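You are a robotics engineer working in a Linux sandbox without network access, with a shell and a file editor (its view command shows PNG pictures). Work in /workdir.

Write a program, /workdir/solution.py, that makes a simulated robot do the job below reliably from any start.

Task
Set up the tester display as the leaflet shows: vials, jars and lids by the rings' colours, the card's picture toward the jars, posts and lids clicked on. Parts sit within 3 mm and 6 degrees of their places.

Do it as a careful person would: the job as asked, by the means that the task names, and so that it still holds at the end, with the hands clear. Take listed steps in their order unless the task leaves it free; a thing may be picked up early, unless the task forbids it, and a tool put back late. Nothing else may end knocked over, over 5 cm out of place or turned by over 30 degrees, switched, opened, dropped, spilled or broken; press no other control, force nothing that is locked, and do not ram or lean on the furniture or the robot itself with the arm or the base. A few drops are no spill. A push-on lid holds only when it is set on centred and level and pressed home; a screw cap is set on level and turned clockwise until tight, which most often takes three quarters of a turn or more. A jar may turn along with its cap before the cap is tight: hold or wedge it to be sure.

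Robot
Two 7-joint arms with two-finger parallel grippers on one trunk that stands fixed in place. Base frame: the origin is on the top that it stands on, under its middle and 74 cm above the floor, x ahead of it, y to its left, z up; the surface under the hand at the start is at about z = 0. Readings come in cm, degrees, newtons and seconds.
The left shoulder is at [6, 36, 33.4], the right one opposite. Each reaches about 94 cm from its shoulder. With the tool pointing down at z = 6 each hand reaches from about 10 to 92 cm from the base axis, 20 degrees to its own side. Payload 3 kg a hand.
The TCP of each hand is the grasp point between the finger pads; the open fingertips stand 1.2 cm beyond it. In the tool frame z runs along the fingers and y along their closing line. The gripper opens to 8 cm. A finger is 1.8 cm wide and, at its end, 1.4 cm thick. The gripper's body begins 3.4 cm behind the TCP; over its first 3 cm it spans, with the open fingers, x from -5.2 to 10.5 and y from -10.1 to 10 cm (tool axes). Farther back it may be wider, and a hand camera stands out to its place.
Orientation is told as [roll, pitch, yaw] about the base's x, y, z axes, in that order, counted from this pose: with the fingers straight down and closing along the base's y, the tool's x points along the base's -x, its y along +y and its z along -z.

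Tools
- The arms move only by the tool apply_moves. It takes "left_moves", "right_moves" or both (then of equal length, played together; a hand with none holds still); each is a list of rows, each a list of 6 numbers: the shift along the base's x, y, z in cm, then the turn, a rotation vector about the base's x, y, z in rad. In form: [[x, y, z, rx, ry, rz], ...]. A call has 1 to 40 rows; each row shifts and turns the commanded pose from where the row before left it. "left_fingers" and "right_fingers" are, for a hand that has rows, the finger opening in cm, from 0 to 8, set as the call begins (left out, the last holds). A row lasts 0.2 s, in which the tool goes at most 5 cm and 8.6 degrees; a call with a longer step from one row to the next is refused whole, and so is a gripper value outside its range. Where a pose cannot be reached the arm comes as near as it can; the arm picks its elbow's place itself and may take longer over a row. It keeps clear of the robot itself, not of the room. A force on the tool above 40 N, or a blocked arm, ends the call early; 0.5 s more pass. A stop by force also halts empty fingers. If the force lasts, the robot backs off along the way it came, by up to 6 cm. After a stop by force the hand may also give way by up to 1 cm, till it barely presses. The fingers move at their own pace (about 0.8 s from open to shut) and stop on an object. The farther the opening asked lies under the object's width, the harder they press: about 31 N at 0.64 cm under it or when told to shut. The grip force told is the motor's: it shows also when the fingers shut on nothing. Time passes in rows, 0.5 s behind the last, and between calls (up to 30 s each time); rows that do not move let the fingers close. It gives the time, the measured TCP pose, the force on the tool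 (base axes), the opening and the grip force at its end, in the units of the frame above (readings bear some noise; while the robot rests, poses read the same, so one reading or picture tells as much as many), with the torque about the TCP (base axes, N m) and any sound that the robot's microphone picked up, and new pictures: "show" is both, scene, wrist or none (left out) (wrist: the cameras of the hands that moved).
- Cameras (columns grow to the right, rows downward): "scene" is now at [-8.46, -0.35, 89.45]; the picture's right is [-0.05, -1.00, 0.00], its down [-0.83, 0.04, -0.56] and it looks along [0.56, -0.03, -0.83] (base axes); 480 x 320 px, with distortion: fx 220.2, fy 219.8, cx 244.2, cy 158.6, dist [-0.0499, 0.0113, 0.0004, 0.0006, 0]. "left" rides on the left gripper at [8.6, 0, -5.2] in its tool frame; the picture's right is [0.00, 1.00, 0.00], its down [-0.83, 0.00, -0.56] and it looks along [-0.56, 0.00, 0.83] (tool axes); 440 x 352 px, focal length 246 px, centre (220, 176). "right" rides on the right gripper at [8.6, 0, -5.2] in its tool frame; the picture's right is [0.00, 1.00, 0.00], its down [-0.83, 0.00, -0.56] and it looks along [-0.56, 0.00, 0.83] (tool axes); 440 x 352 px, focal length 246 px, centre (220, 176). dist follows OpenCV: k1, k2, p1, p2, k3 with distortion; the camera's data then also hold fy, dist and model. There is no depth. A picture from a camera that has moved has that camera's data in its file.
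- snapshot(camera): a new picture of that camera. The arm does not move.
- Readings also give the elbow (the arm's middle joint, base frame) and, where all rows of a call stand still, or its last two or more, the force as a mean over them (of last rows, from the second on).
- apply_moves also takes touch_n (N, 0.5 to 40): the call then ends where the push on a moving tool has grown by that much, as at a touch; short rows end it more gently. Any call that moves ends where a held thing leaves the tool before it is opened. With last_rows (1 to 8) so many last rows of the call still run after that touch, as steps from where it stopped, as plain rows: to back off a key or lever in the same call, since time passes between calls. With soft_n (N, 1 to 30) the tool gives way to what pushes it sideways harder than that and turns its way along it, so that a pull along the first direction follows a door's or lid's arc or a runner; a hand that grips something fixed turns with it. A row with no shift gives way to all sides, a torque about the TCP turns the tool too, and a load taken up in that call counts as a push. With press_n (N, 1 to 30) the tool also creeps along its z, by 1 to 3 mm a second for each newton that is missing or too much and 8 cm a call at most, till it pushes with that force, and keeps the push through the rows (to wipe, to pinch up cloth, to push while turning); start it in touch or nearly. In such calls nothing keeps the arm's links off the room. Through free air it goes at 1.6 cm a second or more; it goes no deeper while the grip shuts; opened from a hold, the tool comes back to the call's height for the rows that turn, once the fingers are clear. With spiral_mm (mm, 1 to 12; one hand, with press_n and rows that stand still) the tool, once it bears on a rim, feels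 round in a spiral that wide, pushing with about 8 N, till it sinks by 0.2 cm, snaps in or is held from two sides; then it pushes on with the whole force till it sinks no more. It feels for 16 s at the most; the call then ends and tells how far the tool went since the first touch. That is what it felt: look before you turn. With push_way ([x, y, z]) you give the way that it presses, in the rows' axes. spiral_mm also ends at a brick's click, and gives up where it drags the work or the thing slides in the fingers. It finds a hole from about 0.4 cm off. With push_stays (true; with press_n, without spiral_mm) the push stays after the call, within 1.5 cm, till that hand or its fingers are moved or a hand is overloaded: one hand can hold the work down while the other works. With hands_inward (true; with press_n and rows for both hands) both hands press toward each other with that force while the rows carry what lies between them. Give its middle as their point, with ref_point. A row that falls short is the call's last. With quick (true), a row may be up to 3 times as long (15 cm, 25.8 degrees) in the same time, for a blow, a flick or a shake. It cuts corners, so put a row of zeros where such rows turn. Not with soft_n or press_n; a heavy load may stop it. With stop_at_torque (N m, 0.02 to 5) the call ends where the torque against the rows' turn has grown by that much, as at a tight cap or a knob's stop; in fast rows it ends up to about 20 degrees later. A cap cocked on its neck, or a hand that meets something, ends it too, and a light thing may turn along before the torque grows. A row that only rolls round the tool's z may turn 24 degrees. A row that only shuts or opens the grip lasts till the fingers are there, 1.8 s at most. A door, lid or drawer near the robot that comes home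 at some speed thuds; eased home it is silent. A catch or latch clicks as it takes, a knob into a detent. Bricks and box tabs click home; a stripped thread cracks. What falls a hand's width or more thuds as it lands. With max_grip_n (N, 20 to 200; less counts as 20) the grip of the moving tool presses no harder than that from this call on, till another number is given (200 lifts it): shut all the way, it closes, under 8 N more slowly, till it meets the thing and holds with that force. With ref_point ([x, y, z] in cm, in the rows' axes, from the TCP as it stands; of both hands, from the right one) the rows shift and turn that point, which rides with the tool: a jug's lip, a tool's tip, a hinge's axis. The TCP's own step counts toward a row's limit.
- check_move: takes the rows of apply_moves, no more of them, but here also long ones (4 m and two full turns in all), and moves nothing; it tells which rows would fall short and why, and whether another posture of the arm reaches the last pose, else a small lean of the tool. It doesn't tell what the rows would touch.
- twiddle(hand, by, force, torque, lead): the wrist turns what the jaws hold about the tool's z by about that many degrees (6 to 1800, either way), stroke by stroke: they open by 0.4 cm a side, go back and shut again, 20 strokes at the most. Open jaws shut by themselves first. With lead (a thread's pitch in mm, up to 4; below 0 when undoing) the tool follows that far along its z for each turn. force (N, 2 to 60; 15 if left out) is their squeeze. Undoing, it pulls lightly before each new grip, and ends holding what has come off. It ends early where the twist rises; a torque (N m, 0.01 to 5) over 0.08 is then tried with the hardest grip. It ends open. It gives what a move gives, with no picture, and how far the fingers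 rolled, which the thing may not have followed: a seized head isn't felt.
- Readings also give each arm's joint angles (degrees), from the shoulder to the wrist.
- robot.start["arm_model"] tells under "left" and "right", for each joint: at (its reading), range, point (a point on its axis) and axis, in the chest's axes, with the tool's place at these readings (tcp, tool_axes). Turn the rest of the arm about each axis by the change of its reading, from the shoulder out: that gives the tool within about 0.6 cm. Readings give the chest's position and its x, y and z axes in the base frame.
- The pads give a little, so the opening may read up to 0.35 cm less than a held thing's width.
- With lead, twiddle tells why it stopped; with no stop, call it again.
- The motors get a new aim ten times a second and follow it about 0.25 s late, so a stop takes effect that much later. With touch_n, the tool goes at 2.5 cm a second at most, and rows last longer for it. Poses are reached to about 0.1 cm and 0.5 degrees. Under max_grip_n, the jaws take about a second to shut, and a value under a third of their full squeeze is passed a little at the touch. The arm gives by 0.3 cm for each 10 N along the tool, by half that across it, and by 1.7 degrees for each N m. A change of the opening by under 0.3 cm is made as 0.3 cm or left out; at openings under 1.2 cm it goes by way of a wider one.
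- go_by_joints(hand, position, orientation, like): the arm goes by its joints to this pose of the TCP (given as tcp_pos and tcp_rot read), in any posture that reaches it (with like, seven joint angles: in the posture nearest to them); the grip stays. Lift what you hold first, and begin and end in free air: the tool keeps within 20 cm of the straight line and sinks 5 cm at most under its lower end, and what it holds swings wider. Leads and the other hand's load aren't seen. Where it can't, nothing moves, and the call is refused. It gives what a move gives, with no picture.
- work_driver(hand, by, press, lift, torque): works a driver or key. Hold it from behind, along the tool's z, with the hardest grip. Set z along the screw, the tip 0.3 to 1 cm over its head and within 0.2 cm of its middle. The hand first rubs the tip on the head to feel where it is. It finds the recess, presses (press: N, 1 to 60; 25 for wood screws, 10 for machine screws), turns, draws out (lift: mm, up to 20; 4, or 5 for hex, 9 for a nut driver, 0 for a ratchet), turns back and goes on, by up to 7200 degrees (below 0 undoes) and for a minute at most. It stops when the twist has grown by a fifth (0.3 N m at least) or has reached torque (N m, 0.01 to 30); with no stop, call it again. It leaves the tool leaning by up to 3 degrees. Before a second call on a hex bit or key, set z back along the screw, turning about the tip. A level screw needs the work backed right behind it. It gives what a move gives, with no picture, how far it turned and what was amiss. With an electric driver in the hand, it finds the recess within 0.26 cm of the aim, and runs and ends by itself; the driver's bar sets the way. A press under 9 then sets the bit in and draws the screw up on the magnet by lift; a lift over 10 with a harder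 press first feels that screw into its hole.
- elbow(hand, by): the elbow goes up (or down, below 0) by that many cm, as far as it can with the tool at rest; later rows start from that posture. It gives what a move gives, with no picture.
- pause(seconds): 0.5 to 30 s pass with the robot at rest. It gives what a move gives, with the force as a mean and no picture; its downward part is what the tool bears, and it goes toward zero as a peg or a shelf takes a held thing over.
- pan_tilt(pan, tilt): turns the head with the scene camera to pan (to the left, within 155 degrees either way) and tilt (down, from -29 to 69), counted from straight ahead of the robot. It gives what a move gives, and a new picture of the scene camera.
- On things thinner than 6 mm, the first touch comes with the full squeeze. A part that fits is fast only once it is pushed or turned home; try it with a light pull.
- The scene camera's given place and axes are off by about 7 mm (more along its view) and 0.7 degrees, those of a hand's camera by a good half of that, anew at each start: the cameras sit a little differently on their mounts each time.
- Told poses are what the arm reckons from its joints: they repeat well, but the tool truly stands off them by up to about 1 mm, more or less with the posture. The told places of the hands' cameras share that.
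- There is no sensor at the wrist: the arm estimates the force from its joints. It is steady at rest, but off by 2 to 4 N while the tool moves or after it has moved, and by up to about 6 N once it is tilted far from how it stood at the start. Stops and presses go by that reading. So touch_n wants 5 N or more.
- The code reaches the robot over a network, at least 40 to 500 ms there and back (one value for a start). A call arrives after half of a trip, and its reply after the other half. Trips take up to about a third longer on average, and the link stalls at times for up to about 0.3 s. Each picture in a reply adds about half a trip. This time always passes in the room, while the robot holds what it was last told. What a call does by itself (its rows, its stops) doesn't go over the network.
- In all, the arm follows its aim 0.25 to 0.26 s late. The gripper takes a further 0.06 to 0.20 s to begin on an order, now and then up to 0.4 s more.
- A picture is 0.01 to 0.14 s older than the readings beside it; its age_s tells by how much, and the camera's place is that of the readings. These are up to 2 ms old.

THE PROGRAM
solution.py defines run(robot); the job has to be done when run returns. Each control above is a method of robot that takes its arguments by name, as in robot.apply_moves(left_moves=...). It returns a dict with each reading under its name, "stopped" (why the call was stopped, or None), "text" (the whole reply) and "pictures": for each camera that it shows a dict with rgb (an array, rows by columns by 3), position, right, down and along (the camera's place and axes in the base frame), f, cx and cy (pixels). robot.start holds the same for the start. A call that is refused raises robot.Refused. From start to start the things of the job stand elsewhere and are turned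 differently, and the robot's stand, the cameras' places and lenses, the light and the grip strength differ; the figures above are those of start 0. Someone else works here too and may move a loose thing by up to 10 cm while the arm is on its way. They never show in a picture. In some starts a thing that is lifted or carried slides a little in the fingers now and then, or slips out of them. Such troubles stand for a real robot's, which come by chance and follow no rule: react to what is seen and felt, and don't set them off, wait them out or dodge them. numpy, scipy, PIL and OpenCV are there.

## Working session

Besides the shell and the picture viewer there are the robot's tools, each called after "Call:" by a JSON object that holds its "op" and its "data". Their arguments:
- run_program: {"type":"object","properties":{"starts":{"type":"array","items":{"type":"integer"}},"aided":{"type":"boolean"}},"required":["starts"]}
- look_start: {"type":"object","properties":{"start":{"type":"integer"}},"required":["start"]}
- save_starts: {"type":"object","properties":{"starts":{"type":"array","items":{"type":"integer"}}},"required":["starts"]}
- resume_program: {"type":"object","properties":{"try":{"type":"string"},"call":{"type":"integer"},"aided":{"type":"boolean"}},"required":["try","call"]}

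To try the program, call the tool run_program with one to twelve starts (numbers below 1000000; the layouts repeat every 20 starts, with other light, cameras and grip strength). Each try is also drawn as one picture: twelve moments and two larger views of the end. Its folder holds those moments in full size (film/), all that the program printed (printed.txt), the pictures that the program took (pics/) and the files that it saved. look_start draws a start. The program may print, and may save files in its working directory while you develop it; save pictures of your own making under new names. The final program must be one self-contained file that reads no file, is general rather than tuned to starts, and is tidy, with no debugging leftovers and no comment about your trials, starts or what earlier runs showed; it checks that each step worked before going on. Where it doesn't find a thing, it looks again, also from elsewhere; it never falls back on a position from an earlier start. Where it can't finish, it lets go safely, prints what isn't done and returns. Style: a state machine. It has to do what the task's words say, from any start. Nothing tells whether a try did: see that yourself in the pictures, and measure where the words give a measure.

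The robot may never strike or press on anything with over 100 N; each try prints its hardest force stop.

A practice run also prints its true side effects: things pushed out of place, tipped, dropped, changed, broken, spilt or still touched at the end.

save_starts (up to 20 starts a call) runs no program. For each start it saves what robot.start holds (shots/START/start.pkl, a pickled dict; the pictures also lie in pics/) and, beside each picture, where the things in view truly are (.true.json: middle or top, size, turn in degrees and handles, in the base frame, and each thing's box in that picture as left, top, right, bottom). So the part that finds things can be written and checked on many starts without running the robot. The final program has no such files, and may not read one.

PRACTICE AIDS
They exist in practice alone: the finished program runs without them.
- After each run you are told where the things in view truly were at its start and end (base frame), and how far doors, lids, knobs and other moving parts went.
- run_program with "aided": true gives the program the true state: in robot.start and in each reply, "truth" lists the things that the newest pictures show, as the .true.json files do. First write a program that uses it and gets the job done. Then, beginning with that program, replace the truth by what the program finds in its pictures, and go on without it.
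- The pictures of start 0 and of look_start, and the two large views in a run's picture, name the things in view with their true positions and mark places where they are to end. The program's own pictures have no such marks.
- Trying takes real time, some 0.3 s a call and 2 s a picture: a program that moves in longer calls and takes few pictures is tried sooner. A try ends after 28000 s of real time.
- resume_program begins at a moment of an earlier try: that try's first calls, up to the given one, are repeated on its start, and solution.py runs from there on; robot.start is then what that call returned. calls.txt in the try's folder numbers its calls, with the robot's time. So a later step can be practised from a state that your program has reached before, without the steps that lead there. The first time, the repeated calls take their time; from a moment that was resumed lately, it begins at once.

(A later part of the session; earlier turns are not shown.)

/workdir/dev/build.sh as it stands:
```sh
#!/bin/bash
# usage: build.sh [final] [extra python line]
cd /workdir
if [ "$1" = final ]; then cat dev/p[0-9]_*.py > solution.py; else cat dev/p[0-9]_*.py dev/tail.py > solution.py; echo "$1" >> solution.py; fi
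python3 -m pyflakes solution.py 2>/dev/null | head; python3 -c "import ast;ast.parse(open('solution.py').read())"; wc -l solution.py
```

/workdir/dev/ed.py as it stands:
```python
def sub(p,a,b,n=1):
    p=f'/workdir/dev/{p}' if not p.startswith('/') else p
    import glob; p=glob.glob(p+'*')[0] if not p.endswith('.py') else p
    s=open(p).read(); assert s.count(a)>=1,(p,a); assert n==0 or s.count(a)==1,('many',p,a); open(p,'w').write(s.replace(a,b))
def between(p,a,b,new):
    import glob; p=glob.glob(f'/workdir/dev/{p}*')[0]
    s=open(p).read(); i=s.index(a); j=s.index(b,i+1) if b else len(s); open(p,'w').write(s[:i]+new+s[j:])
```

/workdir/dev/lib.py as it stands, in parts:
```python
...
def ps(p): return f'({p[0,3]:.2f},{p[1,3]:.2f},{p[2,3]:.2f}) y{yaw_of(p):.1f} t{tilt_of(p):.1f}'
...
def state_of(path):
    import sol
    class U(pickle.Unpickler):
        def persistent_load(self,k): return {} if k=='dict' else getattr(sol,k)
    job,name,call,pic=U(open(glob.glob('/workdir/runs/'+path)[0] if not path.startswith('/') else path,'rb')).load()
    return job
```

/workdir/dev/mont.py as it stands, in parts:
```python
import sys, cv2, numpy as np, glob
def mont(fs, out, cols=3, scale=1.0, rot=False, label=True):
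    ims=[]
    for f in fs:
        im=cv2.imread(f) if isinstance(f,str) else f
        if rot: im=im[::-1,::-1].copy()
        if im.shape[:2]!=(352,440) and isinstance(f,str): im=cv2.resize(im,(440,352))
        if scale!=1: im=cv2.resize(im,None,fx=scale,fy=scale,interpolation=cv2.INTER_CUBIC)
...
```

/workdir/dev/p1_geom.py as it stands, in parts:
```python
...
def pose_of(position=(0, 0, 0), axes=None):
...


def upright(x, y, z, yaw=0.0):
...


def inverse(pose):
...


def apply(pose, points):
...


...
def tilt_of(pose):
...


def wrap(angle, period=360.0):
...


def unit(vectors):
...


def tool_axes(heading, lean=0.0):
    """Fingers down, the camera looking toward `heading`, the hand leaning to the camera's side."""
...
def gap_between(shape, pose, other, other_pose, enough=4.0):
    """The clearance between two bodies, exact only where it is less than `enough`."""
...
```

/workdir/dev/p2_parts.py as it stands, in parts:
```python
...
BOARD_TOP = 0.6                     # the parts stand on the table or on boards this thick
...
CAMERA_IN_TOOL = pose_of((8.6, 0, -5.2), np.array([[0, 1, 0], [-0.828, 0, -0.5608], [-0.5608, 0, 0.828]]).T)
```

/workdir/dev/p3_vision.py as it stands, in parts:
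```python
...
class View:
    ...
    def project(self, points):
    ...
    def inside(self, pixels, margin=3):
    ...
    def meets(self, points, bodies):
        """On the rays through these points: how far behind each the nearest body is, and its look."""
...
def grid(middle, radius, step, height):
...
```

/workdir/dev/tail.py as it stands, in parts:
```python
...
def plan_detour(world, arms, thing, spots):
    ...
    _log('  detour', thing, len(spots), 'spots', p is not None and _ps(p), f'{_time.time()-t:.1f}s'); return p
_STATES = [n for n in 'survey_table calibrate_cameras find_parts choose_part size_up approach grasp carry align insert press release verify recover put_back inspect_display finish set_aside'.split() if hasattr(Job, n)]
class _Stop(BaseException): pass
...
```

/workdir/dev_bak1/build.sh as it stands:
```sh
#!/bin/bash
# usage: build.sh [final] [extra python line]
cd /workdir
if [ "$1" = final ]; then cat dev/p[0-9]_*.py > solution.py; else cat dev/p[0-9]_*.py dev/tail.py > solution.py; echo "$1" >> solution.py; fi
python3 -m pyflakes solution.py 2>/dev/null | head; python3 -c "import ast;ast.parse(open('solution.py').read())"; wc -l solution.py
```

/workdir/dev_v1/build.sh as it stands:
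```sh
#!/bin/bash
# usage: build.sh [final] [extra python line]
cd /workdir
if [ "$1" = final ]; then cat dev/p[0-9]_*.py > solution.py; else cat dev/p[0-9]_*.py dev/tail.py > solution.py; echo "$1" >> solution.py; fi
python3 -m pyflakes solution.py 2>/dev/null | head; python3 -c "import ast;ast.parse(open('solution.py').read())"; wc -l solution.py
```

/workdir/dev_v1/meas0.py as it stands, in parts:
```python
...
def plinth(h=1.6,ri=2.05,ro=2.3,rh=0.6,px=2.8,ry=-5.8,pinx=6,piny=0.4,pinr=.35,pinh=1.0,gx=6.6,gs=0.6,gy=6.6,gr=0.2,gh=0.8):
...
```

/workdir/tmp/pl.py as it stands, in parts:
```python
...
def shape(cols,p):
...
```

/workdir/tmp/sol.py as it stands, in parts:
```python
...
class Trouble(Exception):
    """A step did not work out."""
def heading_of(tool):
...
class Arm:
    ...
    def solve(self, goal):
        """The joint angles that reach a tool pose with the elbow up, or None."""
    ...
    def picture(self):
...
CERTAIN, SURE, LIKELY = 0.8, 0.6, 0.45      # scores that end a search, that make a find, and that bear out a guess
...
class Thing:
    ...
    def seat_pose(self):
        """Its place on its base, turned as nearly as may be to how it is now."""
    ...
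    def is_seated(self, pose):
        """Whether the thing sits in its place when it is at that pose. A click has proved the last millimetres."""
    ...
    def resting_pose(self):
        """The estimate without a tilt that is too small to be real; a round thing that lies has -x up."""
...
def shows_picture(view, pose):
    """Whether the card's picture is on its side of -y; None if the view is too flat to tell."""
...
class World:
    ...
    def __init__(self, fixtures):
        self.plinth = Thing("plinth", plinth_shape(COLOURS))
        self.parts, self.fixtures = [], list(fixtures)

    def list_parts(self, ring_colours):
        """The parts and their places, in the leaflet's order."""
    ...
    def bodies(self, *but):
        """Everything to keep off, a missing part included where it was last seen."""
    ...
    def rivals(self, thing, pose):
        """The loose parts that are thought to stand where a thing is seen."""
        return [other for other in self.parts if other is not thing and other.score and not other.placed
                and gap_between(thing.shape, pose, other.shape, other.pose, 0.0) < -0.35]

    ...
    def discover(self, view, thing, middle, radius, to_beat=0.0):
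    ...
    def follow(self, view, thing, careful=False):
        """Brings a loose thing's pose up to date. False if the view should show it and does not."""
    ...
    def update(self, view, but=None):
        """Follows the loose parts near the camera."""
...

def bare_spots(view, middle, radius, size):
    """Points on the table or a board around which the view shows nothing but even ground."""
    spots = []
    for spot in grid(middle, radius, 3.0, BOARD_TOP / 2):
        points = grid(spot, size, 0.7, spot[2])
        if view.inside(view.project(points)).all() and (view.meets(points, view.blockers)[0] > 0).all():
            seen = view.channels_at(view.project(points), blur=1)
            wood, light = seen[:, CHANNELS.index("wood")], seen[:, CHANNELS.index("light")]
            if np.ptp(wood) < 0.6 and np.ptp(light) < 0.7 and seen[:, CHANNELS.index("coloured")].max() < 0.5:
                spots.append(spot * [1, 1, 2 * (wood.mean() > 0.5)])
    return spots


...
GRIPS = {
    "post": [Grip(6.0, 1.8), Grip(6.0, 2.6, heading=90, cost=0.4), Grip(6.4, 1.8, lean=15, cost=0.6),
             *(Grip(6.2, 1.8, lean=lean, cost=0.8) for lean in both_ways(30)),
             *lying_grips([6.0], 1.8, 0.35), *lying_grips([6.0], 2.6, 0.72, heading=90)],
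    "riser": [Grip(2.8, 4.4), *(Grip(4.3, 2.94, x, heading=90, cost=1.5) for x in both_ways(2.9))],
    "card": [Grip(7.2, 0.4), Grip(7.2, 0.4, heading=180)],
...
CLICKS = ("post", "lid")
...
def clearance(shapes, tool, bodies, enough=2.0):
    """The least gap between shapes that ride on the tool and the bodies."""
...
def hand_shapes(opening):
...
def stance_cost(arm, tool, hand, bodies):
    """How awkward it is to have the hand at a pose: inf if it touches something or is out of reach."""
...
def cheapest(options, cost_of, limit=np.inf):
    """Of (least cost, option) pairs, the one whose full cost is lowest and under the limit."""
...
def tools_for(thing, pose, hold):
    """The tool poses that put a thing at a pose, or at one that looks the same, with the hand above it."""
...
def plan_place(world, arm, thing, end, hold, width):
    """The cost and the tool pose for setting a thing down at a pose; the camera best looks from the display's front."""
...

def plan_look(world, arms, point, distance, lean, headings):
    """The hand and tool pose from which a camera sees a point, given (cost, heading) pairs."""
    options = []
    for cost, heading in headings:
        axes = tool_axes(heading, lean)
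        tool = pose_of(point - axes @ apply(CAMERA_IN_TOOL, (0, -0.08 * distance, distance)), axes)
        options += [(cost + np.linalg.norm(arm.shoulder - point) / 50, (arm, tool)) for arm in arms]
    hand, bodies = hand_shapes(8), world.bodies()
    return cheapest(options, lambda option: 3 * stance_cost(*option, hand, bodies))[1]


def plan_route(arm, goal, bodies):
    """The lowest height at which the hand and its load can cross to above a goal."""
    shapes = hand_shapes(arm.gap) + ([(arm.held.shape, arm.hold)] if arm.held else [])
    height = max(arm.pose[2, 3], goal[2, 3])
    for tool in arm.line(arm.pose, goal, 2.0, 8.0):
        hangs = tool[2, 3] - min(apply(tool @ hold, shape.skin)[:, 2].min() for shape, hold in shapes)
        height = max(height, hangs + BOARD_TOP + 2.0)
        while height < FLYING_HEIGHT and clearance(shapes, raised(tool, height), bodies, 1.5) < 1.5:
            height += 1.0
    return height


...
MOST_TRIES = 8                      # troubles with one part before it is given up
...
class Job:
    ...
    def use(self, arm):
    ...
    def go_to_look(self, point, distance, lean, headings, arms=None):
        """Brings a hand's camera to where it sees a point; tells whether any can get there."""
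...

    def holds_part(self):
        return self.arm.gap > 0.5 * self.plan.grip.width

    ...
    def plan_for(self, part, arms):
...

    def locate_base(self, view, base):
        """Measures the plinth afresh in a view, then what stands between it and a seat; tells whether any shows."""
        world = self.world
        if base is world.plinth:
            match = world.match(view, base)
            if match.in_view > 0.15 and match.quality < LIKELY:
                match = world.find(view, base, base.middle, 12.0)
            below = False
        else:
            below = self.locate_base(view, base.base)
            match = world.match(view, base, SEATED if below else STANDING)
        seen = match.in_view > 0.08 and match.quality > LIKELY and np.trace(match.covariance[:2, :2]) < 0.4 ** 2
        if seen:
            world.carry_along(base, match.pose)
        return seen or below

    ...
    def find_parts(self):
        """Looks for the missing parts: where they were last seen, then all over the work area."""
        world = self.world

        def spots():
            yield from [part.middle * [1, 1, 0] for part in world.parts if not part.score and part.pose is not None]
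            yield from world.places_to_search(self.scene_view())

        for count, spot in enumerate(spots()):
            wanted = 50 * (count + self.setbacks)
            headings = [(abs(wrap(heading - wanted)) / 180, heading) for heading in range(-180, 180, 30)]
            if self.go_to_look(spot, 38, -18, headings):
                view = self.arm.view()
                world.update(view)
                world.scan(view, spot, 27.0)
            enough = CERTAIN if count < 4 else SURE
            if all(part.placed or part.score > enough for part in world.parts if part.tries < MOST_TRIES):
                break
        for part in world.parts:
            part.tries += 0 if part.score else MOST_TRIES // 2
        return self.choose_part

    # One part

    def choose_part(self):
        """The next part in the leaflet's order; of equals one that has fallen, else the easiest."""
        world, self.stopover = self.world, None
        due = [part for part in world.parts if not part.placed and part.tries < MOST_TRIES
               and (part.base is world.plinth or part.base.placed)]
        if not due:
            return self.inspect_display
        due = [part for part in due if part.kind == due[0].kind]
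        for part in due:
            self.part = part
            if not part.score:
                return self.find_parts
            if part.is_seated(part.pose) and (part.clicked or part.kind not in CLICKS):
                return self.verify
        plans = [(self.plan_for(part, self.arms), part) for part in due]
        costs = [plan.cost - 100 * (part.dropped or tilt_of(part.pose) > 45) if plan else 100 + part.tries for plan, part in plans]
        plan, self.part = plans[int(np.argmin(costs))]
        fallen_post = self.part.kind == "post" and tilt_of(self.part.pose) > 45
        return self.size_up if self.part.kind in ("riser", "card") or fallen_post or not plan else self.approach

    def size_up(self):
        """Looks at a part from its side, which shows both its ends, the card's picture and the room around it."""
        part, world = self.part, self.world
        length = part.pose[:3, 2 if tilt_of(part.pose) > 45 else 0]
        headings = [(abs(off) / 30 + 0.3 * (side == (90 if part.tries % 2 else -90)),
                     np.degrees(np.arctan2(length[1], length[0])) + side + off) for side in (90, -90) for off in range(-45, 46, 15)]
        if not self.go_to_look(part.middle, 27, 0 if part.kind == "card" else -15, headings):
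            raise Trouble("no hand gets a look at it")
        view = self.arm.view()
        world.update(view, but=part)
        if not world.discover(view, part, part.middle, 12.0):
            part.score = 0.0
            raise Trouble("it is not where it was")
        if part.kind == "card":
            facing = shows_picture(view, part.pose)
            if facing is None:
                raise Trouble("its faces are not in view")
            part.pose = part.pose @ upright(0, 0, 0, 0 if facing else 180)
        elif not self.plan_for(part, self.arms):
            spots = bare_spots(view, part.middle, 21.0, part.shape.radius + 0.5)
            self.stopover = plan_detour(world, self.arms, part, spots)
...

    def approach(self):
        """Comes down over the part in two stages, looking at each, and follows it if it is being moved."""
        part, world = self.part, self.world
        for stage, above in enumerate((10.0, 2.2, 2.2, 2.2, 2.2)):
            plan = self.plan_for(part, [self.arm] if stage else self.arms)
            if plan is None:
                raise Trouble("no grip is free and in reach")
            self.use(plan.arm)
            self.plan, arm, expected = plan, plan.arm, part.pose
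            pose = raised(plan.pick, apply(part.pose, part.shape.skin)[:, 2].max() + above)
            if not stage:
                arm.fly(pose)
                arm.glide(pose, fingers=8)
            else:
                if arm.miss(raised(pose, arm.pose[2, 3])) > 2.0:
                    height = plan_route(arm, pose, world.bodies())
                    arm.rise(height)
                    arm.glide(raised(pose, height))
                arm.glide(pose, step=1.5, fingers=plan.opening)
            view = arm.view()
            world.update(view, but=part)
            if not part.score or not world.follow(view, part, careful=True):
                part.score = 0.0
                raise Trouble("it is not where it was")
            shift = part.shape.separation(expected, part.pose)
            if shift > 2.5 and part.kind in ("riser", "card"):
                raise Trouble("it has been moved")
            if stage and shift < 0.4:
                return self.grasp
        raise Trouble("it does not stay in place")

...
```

```bash
cd /workdir/dev; cat > d11.py <<'EOF'
from lib import *
j=state_of('020_start38/state_0103.pkl'); W=j.world
v=[p for p in W.parts if p.kind=='post' and not p.placed][0]; v.shunned=()
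print(ps(v.seat_pose()))
for pose in (v.resting_pose(),upright(18.7,26.5,.6,135),upright(11,18.7,.6,135)):
  print(ps(pose))
  for g in GRIPS['post']:
    out=[]
    for a in j.arms:
        c,pl=plan_place(W,a,v,v.seat_pose(),inverse(g.pose),g.width)
        o=[]
        for tool in tools_for(v,pose,inverse(g.pose)):
            hand=hand_shapes(g.width+1.3); B=W.bodies(v); k=stance_cost(a,tool,hand,B); gap=clearance(hand,tool,B)
            if gap>.15: o.append(f'h{heading_of(tool):.0f} gap{gap:.1f} ik{int(a.solve(tool) is not None)} c{k:.1f}')
        if o: out.append(f'{a.name[0]} place {c:.1f} {o}')
    if out: print('  ',g.heading,g.lean,*out)
EOF
python3 d11.py
```

```text
(47.70,15.76,1.39) y132.6 t0.2
(19.14,26.90,0.39) y134.6 t4.1
   0.0 30 l place 0.0 ['h135 gap1.2 ik0 cinf'] r place inf ['h135 gap1.2 ik1 c0.0']
(18.70,26.50,0.60) y135.0 t0.0
   0.0 30 l place 0.0 ['h135 gap1.3 ik0 cinf'] r place inf ['h135 gap1.3 ik1 c0.0']
   0 43 l place 0.1 ['h135 gap0.2 ik1 cinf'] r place inf ['h135 gap0.2 ik1 c1.9']
(11.00,18.70,0.60) y135.0 t0.0
   0.0 30 l place 0.0 ['h135 gap2.0 ik0 cinf'] r place inf ['h135 gap2.0 ik1 cinf']
   0 48 l place 0.2 ['h135 gap0.9 ik1 c0.8'] r place inf ['h135 gap0.9 ik1 c0.3']
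   0 -70 l place inf ['h-45 gap0.2 ik1 c2.0'] r place inf ['h-45 gap0.2 ik1 c1.9']
   0 43 l place 0.1 ['h135 gap1.7 ik1 cinf'] r place inf ['h135 gap1.7 ik1 c0.2']
```

```bash
cd /workdir/dev; python3 - <<'EOF'
from ed import *
sub('p5','''                and gap_between(thing.shape, pose, other.shape, other.pose, 0.0) < -0.35]''','''                and (gap_between(thing.shape, pose, other.shape, other.pose, 0.0) < -0.35
                     or np.linalg.norm(apply(pose, thing.shape.middle) - other.middle) < 1.5)]''')
sub('p5','''        self.parts, self.fixtures = [], list(fixtures)
''','''        self.parts, self.fixtures = [], list(fixtures)
        self.footing = [(0.0, 0.0)]         # points that are known to be on the table
''')
sub('p5','''def bare_spots(view, middle, radius, size):
    """Points on the table or a board around which the view shows nothing but even ground."""
    spots = []
    for spot in grid(middle, radius, 3.0, BOARD_TOP / 2):
        points = grid(spot, size, 0.7, spot[2])
        if view.inside(view.project(points)).all() and (view.meets(points, view.blockers)[0] > 0).all():
''','''def bare_spots(view, footing, middle, radius, size):
    """Points on the table or a board around which the view shows nothing but even ground."""
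    spots, table = [], cv2.convexHull(np.array(footing, np.float32))
    for spot in grid(middle, radius, 2.5, BOARD_TOP / 2):
        points = grid(spot, size, 0.7, spot[2])
        if (cv2.pointPolygonTest(table, spot[:2].tolist(), False) > 0 and view.inside(view.project(points)).all()
                and (view.meets(points, view.blockers)[0] > 0).all()):
''')
between('p6','''def plan_look''','''def plan_route''','''def plan_look(world, arms, point, distance, lean, headings):
    """The hand and tool pose from which a camera sees a point, given (cost, heading) pairs."""
    options = []
    for cost, heading in headings:
        for more in (0, 15, 30):
            axes = tool_axes(heading, lean + more)
            tool = pose_of(point - axes @ apply(CAMERA_IN_TOOL, (0, -0.08 * distance, distance)), axes)
            options += [(cost + more / 10 + np.linalg.norm(arm.shoulder - point) / 50, (arm, tool)) for arm in arms]
    hand, bodies = hand_shapes(8), world.bodies()
    return cheapest(options, lambda option: 3 * stance_cost(*option, hand, bodies))[1]


''')
sub('p7','''    def holds_part(self):''','''    def go_to_look_down(self, point, wanted):
        """As `go_to_look`, from high up and with a heading near the wanted one."""
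        return self.go_to_look(point, 38, -18, [(abs(wrap(heading - wanted)) / 180, heading) for heading in range(-180, 180, 30)])

    def holds_part(self):''')
sub('p7','''            wanted = 50 * (count + self.setbacks)
            headings = [(abs(wrap(heading - wanted)) / 180, heading) for heading in range(-180, 180, 30)]
            if self.go_to_look(spot, 38, -18, headings):''','''            if self.go_to_look_down(spot, 50 * (count + self.setbacks)):''')
sub('p7','''            part.tries += 0 if part.score else MOST_TRIES // 2
''','''            part.tries += 0 if part.score else MOST_TRIES // 2
        world.footing += [part.middle[:2] for part in world.parts if part.score > CERTAIN]
''')
between('p7','''    def choose_part(self''','''    def approach(self''','''    def choose_part(self):
        """The next part in the leaflet's order; of equals one that has fallen, else the easiest."""
        self.stopover, due = None, [part for part in self.world.parts if not part.placed]
        if not due:
            return self.inspect_display
        due = [part for part in due if part.kind == due[0].kind and part.tries < MOST_TRIES]
        if not due:
            return self.finish
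        for part in due:
            self.part = part
            if not part.score:
                return self.find_parts
            if part.is_seated(part.pose) and (part.clicked or part.kind not in CLICKS):
                return self.verify
        plans = [(self.plan_for(part, self.arms), part) for part in due]
        costs = [plan.cost - 100 * (part.dropped or tilt_of(part.pose) > 45) if plan else 100 + part.tries for plan, part in plans]
        self.part = due[int(np.argmin(costs))]
        fallen_post = self.part.kind == "post" and tilt_of(self.part.pose) > 45
        return self.size_up if self.part.kind in ("riser", "card") or fallen_post else self.approach

    def size_up(self):
        """Looks at a long part from its side, which shows both its ends and the card's picture."""
        part, world = self.part, self.world
        length = part.pose[:3, 2 if tilt_of(part.pose) > 45 else 0]
        headings = [(abs(off) / 30 + 0.3 * (side == (90 if part.tries % 2 else -90)),
                     np.degrees(np.arctan2(length[1], length[0])) + side + off) for side in (90, -90) for off in range(-45, 46, 15)]
        if not self.go_to_look(part.middle, 27, 0 if part.kind == "card" else -15, headings):
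            raise Trouble("no hand gets a look at it")
        view = self.arm.view()
        world.update(view, but=part)
        if not world.discover(view, part, part.middle, 12.0):
            part.score = 0.0
            raise Trouble("it is not where it was")
        if part.kind == "card":
            facing = shows_picture(view, part.pose)
            if facing is None:
                raise Trouble("its faces are not in view")
            part.pose = part.pose @ upright(0, 0, 0, 0 if facing else 180)
        return self.approach

    def find_stopover(self):
        """Looks for a bare spot to which a part can be taken that cannot go straight to its seat."""
        part, world = self.part, self.world
        middle = (part.middle + 10 * unit(world.plinth.middle - part.middle)) * [1, 1, 0]
        if not self.go_to_look_down(middle, 70 * self.setbacks):
            raise Trouble("no hand gets a look at it")
        view = self.arm.view()
        self.track_part(view)
        if not self.plan_for(part, self.arms):
            spots = bare_spots(view, world.footing, middle, 24.0, np.hypot(*np.sort(part.shape.half)[1:]))
            self.stopover = plan_detour(world, self.arms, part, spots)
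            if self.stopover is None:
                raise Trouble("no grip is free and in reach")
        return self.approach

''')
sub('p7','''            if plan is None:
                raise Trouble("no grip is free and in reach")
            self.use(plan.arm)''','''            if plan is None:
                if not stage and self.stopover is None and part.kind != "card":
                    return self.find_stopover
                raise Trouble("no grip is free and in reach")
            self.use(plan.arm)''')
sub('p7','''            view = arm.view()
            world.update(view, but=part)
            if not part.score or not world.follow(view, part, careful=True):
                part.score = 0.0
                raise Trouble("it is not where it was")
            shift =''','''            self.track_part(arm.view())
            shift =''')
sub('p7','''    def locate_base(self''','''    def track_part(self, view):
        """Brings the part's pose up to date, and those of the loose parts around it."""
        self.world.update(view, but=self.part)
        if not self.part.score or not self.world.follow(view, self.part, careful=True):
            self.part.score = 0.0
            raise Trouble("it is not where it was")

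    def locate_base(self''')
sub('tail.py','finish set_aside','finish set_aside find_stopover')
EOF
./build.sh "_STOP = lambda job, name: job.setbacks > 10"
```

```text
2023 solution.py
```

Call:
{"op": "run_program", "data": {"starts": [38,58]}}

```text
start 38: the program ran to its end; ended at 359 s after 157 calls; force stops 0; side effects: none; picture: runs/021_start38/film.png
truly, at the start (base frame, cm): display plinth middle [47.1, 5.9, 1.3], turned -48.0 degrees; display riser middle [58.6, -18.2, 2.6], turned 111.0 degrees; header card middle [55.7, -32.7, 4.8], turned 135.0 degrees; pink serum vial middle [70.0, -14.6, 3.8], turned 102.0 degrees; pink cream jar middle [34.8, 23.2, 2.2], turned 122.0 degrees; teal serum vial middle [83.1, -19.6, 3.2], turned 59.0 degrees; teal cream jar middle [33.8, 34.6, 1.6], turned -66.0 degrees; orange serum vial middle [64.8, -10.3, 3.8], turned 155.0 degrees; orange cream jar middle [29.3, 15.9, 2.2], turned 135.0 degrees; purple serum vial middle [81.0, -14.7, 3.2], turned 34.0 degrees; purple cream jar middle [22.4, 20.7, 2.2], turned 40.0 degrees; card post middle [11.0, 18.7, 4.6], turned 135.0 degrees; card post middle [18.7, 26.5, 4.6], turned 135.0 degrees; pink jar lid middle [14.4, 11.1, 1.3], turned 135.0 degrees; teal jar lid middle [19.4, 6.0, 1.3], turned 135.0 degrees; orange jar lid middle [19.3, 16.1, 1.3], turned 135.0 degrees
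truly, at the end (base frame, cm): display plinth middle [47.1, 5.9, 1.3], turned -48.0 degrees; display riser middle [58.6, -18.2, 2.6], turned 111.0 degrees; header card middle [55.7, -32.7, 4.8], turned 135.0 degrees; pink serum vial middle [70.0, -14.6, 3.8], turned 102.0 degrees; pink cream jar middle [34.8, 23.2, 2.2], turned 122.0 degrees; teal serum vial middle [83.1, -19.6, 3.2], turned 59.0 degrees; teal cream jar middle [33.8, 34.6, 1.6], turned -66.0 degrees; orange serum vial middle [64.8, -10.3, 3.8], turned 155.0 degrees; orange cream jar middle [29.3, 15.9, 2.2], turned 135.0 degrees; purple serum vial middle [81.0, -14.7, 3.2], turned 34.0 degrees; purple cream jar middle [22.4, 20.7, 2.2], turned 40.0 degrees; card post middle [57.0, 5.5, 5.4], turned 133.0 degrees; card post middle [18.7, 26.5, 4.6], turned 135.0 degrees; pink jar lid middle [14.4, 11.1, 1.3], turned 135.0 degrees; teal jar lid middle [19.4, 6.0, 1.3], turned 135.0 degrees; orange jar lid middle [19.3, 16.1, 1.3], turned 135.0 degrees
post: set
approach (post): the right hand does not reach its goal
approach (post): the right hand does not reach its goal
approach (post): the right hand does not reach its goal
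approach (post): the right hand does not reach its goal
approach (post): the right hand does not reach its goal
approach (post): the right hand does not reach its goal
approach (post): the right hand does not reach its goal
approach (post): the right hand does not reach its goal
Not done: post, riser, card, pink vial, teal vial, orange vial, purple vial, pink jar, teal jar, orange jar, purple jar, pink lid, teal lid, orange lid, purple lid
calls 148 pics 27 sim 358s real 384s

start 58: the program ran to its end; ended at 340 s after 161 calls; force stops 0; side effects: none; picture: runs/021_start58/film.png
truly, at the start (base frame, cm): display plinth middle [47.1, 5.9, 1.3], turned -48.0 degrees; display riser middle [58.6, -18.2, 2.6], turned 111.0 degrees; header card middle [55.7, -32.7, 4.8], turned 135.0 degrees; pink serum vial middle [70.0, -14.6, 3.8], turned 102.0 degrees; pink cream jar middle [34.8, 23.2, 2.2], turned 122.0 degrees; teal serum vial middle [83.1, -19.6, 3.2], turned 59.0 degrees; teal cream jar middle [33.8, 34.6, 1.6], turned -66.0 degrees; orange serum vial middle [64.8, -10.3, 3.8], turned 155.0 degrees; orange cream jar middle [29.3, 15.9, 2.2], turned 135.0 degrees; purple serum vial middle [81.0, -14.7, 3.2], turned 34.0 degrees; purple cream jar middle [22.4, 20.7, 2.2], turned 40.0 degrees; card post middle [11.0, 18.7, 4.6], turned 135.0 degrees; card post middle [18.7, 26.5, 4.6], turned 135.0 degrees; pink jar lid middle [14.4, 11.1, 1.3], turned 135.0 degrees; teal jar lid middle [19.4, 6.0, 1.3], turned 135.0 degrees; orange jar lid middle [19.3, 16.1, 1.3], turned 135.0 degrees
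truly, at the end (base frame, cm): display plinth middle [47.1, 5.9, 1.3], turned -48.0 degrees; display riser middle [58.6, -18.2, 2.6], turned 111.0 degrees; header card middle [55.7, -32.7, 4.8], turned 135.0 degrees; pink serum vial middle [70.0, -14.6, 3.8], turned 102.0 degrees; pink cream jar middle [34.8, 23.2, 2.2], turned 122.0 degrees; teal serum vial middle [83.1, -19.6, 3.2], turned 59.0 degrees; teal cream jar middle [33.8, 34.6, 1.6], turned -66.0 degrees; orange serum vial middle [64.8, -10.3, 3.8], turned 155.0 degrees; orange cream jar middle [29.3, 15.9, 2.2], turned 135.0 degrees; purple serum vial middle [81.0, -14.7, 3.2], turned 34.0 degrees; purple cream jar middle [22.4, 20.7, 2.2], turned 40.0 degrees; card post middle [57.0, 5.5, 5.4], turned 132.0 degrees; card post middle [18.7, 26.5, 4.6], turned 135.0 degrees; pink jar lid middle [14.4, 11.1, 1.3], turned 135.0 degrees; teal jar lid middle [19.4, 6.0, 1.3], turned 135.0 degrees; orange jar lid middle [19.3, 16.1, 1.3], turned 135.0 degrees
approach (post): the right hand does not reach its goal
carry (post): the right hand was stopped: stopped in row 1 (right hand): the held thing left the tool; the commanded pose is now the measured one
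post: set
approach (post): the right hand does not reach its goal
approach (post): the right hand does not reach its goal
approach (post): the right hand does not reach its goal
approach (post): the right hand does not reach its goal
approach (post): the right hand does not reach its goal
approach (post): the right hand does not reach its goal
approach (post): the right hand does not reach its goal
Not done: post, riser, card, pink vial, teal vial, orange vial, purple vial, pink jar, teal jar, orange jar, purple jar, pink lid, teal lid, orange lid, purple lid
calls 153 pics 27 sim 340s real 383s
```

```bash
cd /workdir/dev; ls; wc -l p[0-9]_*.py; ls ../runs | tail -20; grep -n -E "TEXT|STATE|setback|stopover" ../runs/021_start38/log.txt | head -100
```

```text
build.sh
col.py
d1.py
d10.py
d11.py
d2.py
d3.py
d4.py
d5.py
d6.py
d7.py
d8.py
d9.py
e1.py
e2.py
e3.py
e4.py
e5.py
e6.py
ed.py
ins.py
lg.sh
lib.py
meas0.py
meas1.py
meas2.py
mont.py
moved.py
p1_geom.py
p2_parts.py
p3_vision.py
p4_arm.py
p5_world.py
p6_plan.py
p7_job.py
sim_plan.py
t1.py
t2.py
t_box.py
t_card.py
t_feat.py
t_fit.py
t_lying.py
t_parts.py
t_riser.py
t_riser2.py
t_scene.py
tail.py
tune.py
xlib.py
  251 p1_geom.py
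   94 p2_parts.py
  365 p3_vision.py
  187 p4_arm.py
  309 p5_world.py
  195 p6_plan.py
  488 p7_job.py
 1889 total
016_start29
016_start37
017_start12
017_start13
017_start14
017_start15
017_start19
017_start20
017_start24
017_start38
018_start38
019_start38
020_start15
020_start19
020_start21
020_start23
020_start36
020_start38
021_start38
021_start58
179:[ 82   179s r 184] == find_stopover post 
216:[ 89   203s r 209]       TEXT 2.5, 103.2, 22.1, 63.7, -15.9] | right_elbow: [10.51, -23.71, 63.31] | right hand out of reach, approached as far as the arm can: row 2 (row 2: the arm would meet the other arm; short by 0.2 cm and 3.0 degrees) | right joints allow a turn about the tool's z of: [130.0, -190.0] | chest position: [0.0, -0.02, 33.38] | chest axes: [[1.0, 0.0, 0.0], [0.0, 1.0, 0.0], [0.0, 0.0, 1.0]] | head pan, tilt: [-3.8, 60.7]
218:[ 90   204s r 210]       TEXT 2.5, 103.2, 22.2, 63.7, -15.9] | right_elbow: [10.51, -23.71, 63.31] | right hand out of reach, approached as far as the arm can: row 1 (row 1: the arm would meet the other arm; short by 0.4 cm and 5.0 degrees) | right joints allow a turn about the tool's z of: [130.0, -190.0] | chest position: [0.0, -0.02, 33.38] | chest axes: [[1.0, 0.0, 0.0], [0.0, 1.0, 0.0], [0.0, 0.0, 1.0]] | head pan, tilt: [-3.8, 60.7]
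226:[ 91   206s r 212] == find_stopover post 
254:[ 97   222s r 231]       TEXT .1, 8.7, 99.8, 16.7, 68.0, -41.8] | right_elbow: [11.0, -22.79, 62.89] | right hand out of reach, approached as far as the arm can: row 3 (row 3: the arm would meet the other arm; short by 0.6 cm and 5.0 degrees) | right joints allow a turn about the tool's z of: [0.0, -100.0] | chest position: [0.0, -0.02, 33.38] | chest axes: [[1.0, 0.0, 0.0], [0.0, 1.0, 0.0], [0.0, 0.0, 1.0]] | head pan, tilt: [-3.8, 60.7]
256:[ 98   223s r 232]       TEXT 1.1, 8.6, 99.8, 16.7, 68.0, -41.7] | right_elbow: [11.01, -22.8, 62.8] | right hand out of reach, approached as far as the arm can: row 1 (row 1: the arm would meet the other arm; short by 0.6 cm and 5.0 degrees) | right joints allow a turn about the tool's z of: [0.0, -100.0] | chest position: [0.0, -0.02, 33.38] | chest axes: [[1.0, 0.0, 0.0], [0.0, 1.0, 0.0], [0.0, 0.0, 1.0]] | head pan, tilt: [-3.8, 60.7]
264:[ 99   224s r 234] == find_stopover post 
300:[105   241s r 254]       TEXT , 10.7, 109.8, 29.4, 52.0, -79.7] | right_elbow: [10.59, -23.69, 63.29] | right hand out of reach, approached as far as the arm can: row 5 (row 5: the arm would meet the other arm; short by 0.6 cm and 2.0 degrees) | right joints allow a turn about the tool's z of: [0.0, -50.0] | chest position: [0.0, -0.02, 33.38] | chest axes: [[1.0, 0.0, 0.0], [0.0, 1.0, 0.0], [0.0, 0.0, 1.0]] | head pan, tilt: [-3.8, 60.7]
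302:[106   242s r 255]       TEXT , 10.8, 110.1, 30.2, 51.6, -80.4] | right_elbow: [10.59, -23.69, 63.29] | right hand out of reach, approached as far as the arm can: row 1 (row 1: the arm would meet the other arm; short by 0.6 cm and 2.0 degrees) | right joints allow a turn about the tool's z of: [0.0, -50.0] | chest position: [0.0, -0.02, 33.38] | chest axes: [[1.0, 0.0, 0.0], [0.0, 1.0, 0.0], [0.0, 0.0, 1.0]] | head pan, tilt: [-3.8, 60.7]
310:[107   244s r 257] == find_stopover post 
346:[113   262s r 278]       TEXT .1, 9.3, 110.3, 31.0, 51.3, -82.3] | right_elbow: [10.5, -23.71, 63.31] | right hand out of reach, approached as far as the arm can: row 8 (row 8: the arm would meet the other arm; short by 0.4 cm and 2.0 degrees) | right joints allow a turn about the tool's z of: [0.0, -50.0] | chest position: [0.0, -0.02, 33.38] | chest axes: [[1.0, 0.0, 0.0], [0.0, 1.0, 0.0], [0.0, 0.0, 1.0]] | head pan, tilt: [-3.8, 60.7]
348:[114   263s r 279]       TEXT .1, 9.3, 110.3, 31.1, 51.3, -82.3] | right_elbow: [10.5, -23.71, 63.31] | right hand out of reach, approached as far as the arm can: row 1 (row 1: the arm would meet the other arm; short by 0.4 cm and 3.0 degrees) | right joints allow a turn about the tool's z of: [0.0, -50.0] | chest position: [0.0, -0.02, 33.38] | chest axes: [[1.0, 0.0, 0.0], [0.0, 1.0, 0.0], [0.0, 0.0, 1.0]] | head pan, tilt: [-3.8, 60.7]
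356:[115   264s r 281] == find_stopover post 
390:[121   286s r 305]       TEXT 3, 8.5, 109.9, 31.4, 51.8, -82.8] | right_elbow: [10.5, -23.6, 63.29] | right hand out of reach, approached as far as the arm can: row 11 (row 11: the arm would meet the other arm; short by 0.3 cm and 3.0 degrees) | right joints allow a turn about the tool's z of: [0.0, -50.0] | chest position: [0.0, -0.02, 33.38] | chest axes: [[1.0, 0.0, 0.0], [0.0, 1.0, 0.0], [0.0, 0.0, 1.0]] | head pan, tilt: [-3.8, 60.7]
392:[122   287s r 305]       TEXT 9.3, 8.5, 109.9, 31.4, 51.8, -82.9] | right_elbow: [10.5, -23.6, 63.29] | right hand out of reach, approached as far as the arm can: row 1 (row 1: the arm would meet the other arm; short by 0.3 cm and 3.0 degrees) | right joints allow a turn about the tool's z of: [0.0, -50.0] | chest position: [0.0, -0.02, 33.38] | chest axes: [[1.0, 0.0, 0.0], [0.0, 1.0, 0.0], [0.0, 0.0, 1.0]] | head pan, tilt: [-3.8, 60.7]
400:[123   288s r 308] == find_stopover post 
435:[129   312s r 333]       TEXT , 2.3, 102.4, 22.3, 65.9, -15.9] | right_elbow: [10.61, -23.5, 63.2] | right hand out of reach, approached as far as the arm can: row 3 (row 3: the arm would meet the other arm; short by 0.4 cm and 5.0 degrees) | right joints allow a turn about the tool's z of: [130.0, -190.0] | chest position: [0.0, -0.02, 33.38] | chest axes: [[1.0, 0.0, 0.0], [0.0, 1.0, 0.0], [0.0, 0.0, 1.0]] | head pan, tilt: [-3.8, 60.7]
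437:[130   313s r 334]       TEXT , 2.3, 102.4, 22.3, 65.9, -15.9] | right_elbow: [10.61, -23.5, 63.2] | right hand out of reach, approached as far as the arm can: row 1 (row 1: the arm would meet the other arm; short by 0.4 cm and 5.0 degrees) | right joints allow a turn about the tool's z of: [130.0, -190.0] | chest position: [0.0, -0.02, 33.38] | chest axes: [[1.0, 0.0, 0.0], [0.0, 1.0, 0.0], [0.0, 0.0, 1.0]] | head pan, tilt: [-3.8, 60.7]
445:[131   314s r 336] == find_stopover post 
479:[137   332s r 356]       TEXT 3, 8.7, 101.8, 17.6, 65.7, -46.1] | right_elbow: [10.91, -23.19, 62.99] | right hand out of reach, approached as far as the arm can: row 3 (row 3: the arm would meet the other arm; short by 0.3 cm and 3.0 degrees) | right joints allow a turn about the tool's z of: [0.0, -90.0] | chest position: [0.0, -0.02, 33.38] | chest axes: [[1.0, 0.0, 0.0], [0.0, 1.0, 0.0], [0.0, 0.0, 1.0]] | head pan, tilt: [-3.8, 60.7]
481:[138   333s r 357]       TEXT 3, 8.7, 101.8, 17.7, 65.7, -46.0] | right_elbow: [10.91, -23.19, 62.99] | right hand out of reach, approached as far as the arm can: row 1 (row 1: the arm would meet the other arm; short by 0.6 cm and 5.0 degrees) | right joints allow a turn about the tool's z of: [0.0, -90.0] | chest position: [0.0, -0.02, 33.38] | chest axes: [[1.0, 0.0, 0.0], [0.0, 1.0, 0.0], [0.0, 0.0, 1.0]] | head pan, tilt: [-3.8, 60.7]
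489:[139   334s r 359] == find_stopover post 
523:[145   352s r 380]       TEXT 7, 10.3, 109.9, 28.1, 52.2, -76.8] | right_elbow: [10.5, -23.91, 63.38] | right hand out of reach, approached as far as the arm can: row 4 (row 4: the arm would meet the other arm; short by 0.9 cm and 4.0 degrees) | right joints allow a turn about the tool's z of: [0.0, -50.0] | chest position: [0.0, -0.02, 33.38] | chest axes: [[1.0, 0.0, 0.0], [0.0, 1.0, 0.0], [0.0, 0.0, 1.0]] | head pan, tilt: [-3.8, 60.7]
525:[146   353s r 381]       TEXT .9, 10.4, 109.9, 28.6, 52.4, -77.1] | right_elbow: [10.5, -23.82, 63.4] | right hand out of reach, approached as far as the arm can: row 1 (row 1: the arm would meet the other arm; short by 0.8 cm and 3.0 degrees) | right joints allow a turn about the tool's z of: [0.0, -50.0] | chest position: [0.0, -0.02, 33.38] | chest axes: [[1.0, 0.0, 0.0], [0.0, 1.0, 0.0], [0.0, 0.0, 1.0]] | head pan, tilt: [-3.8, 60.7]
```

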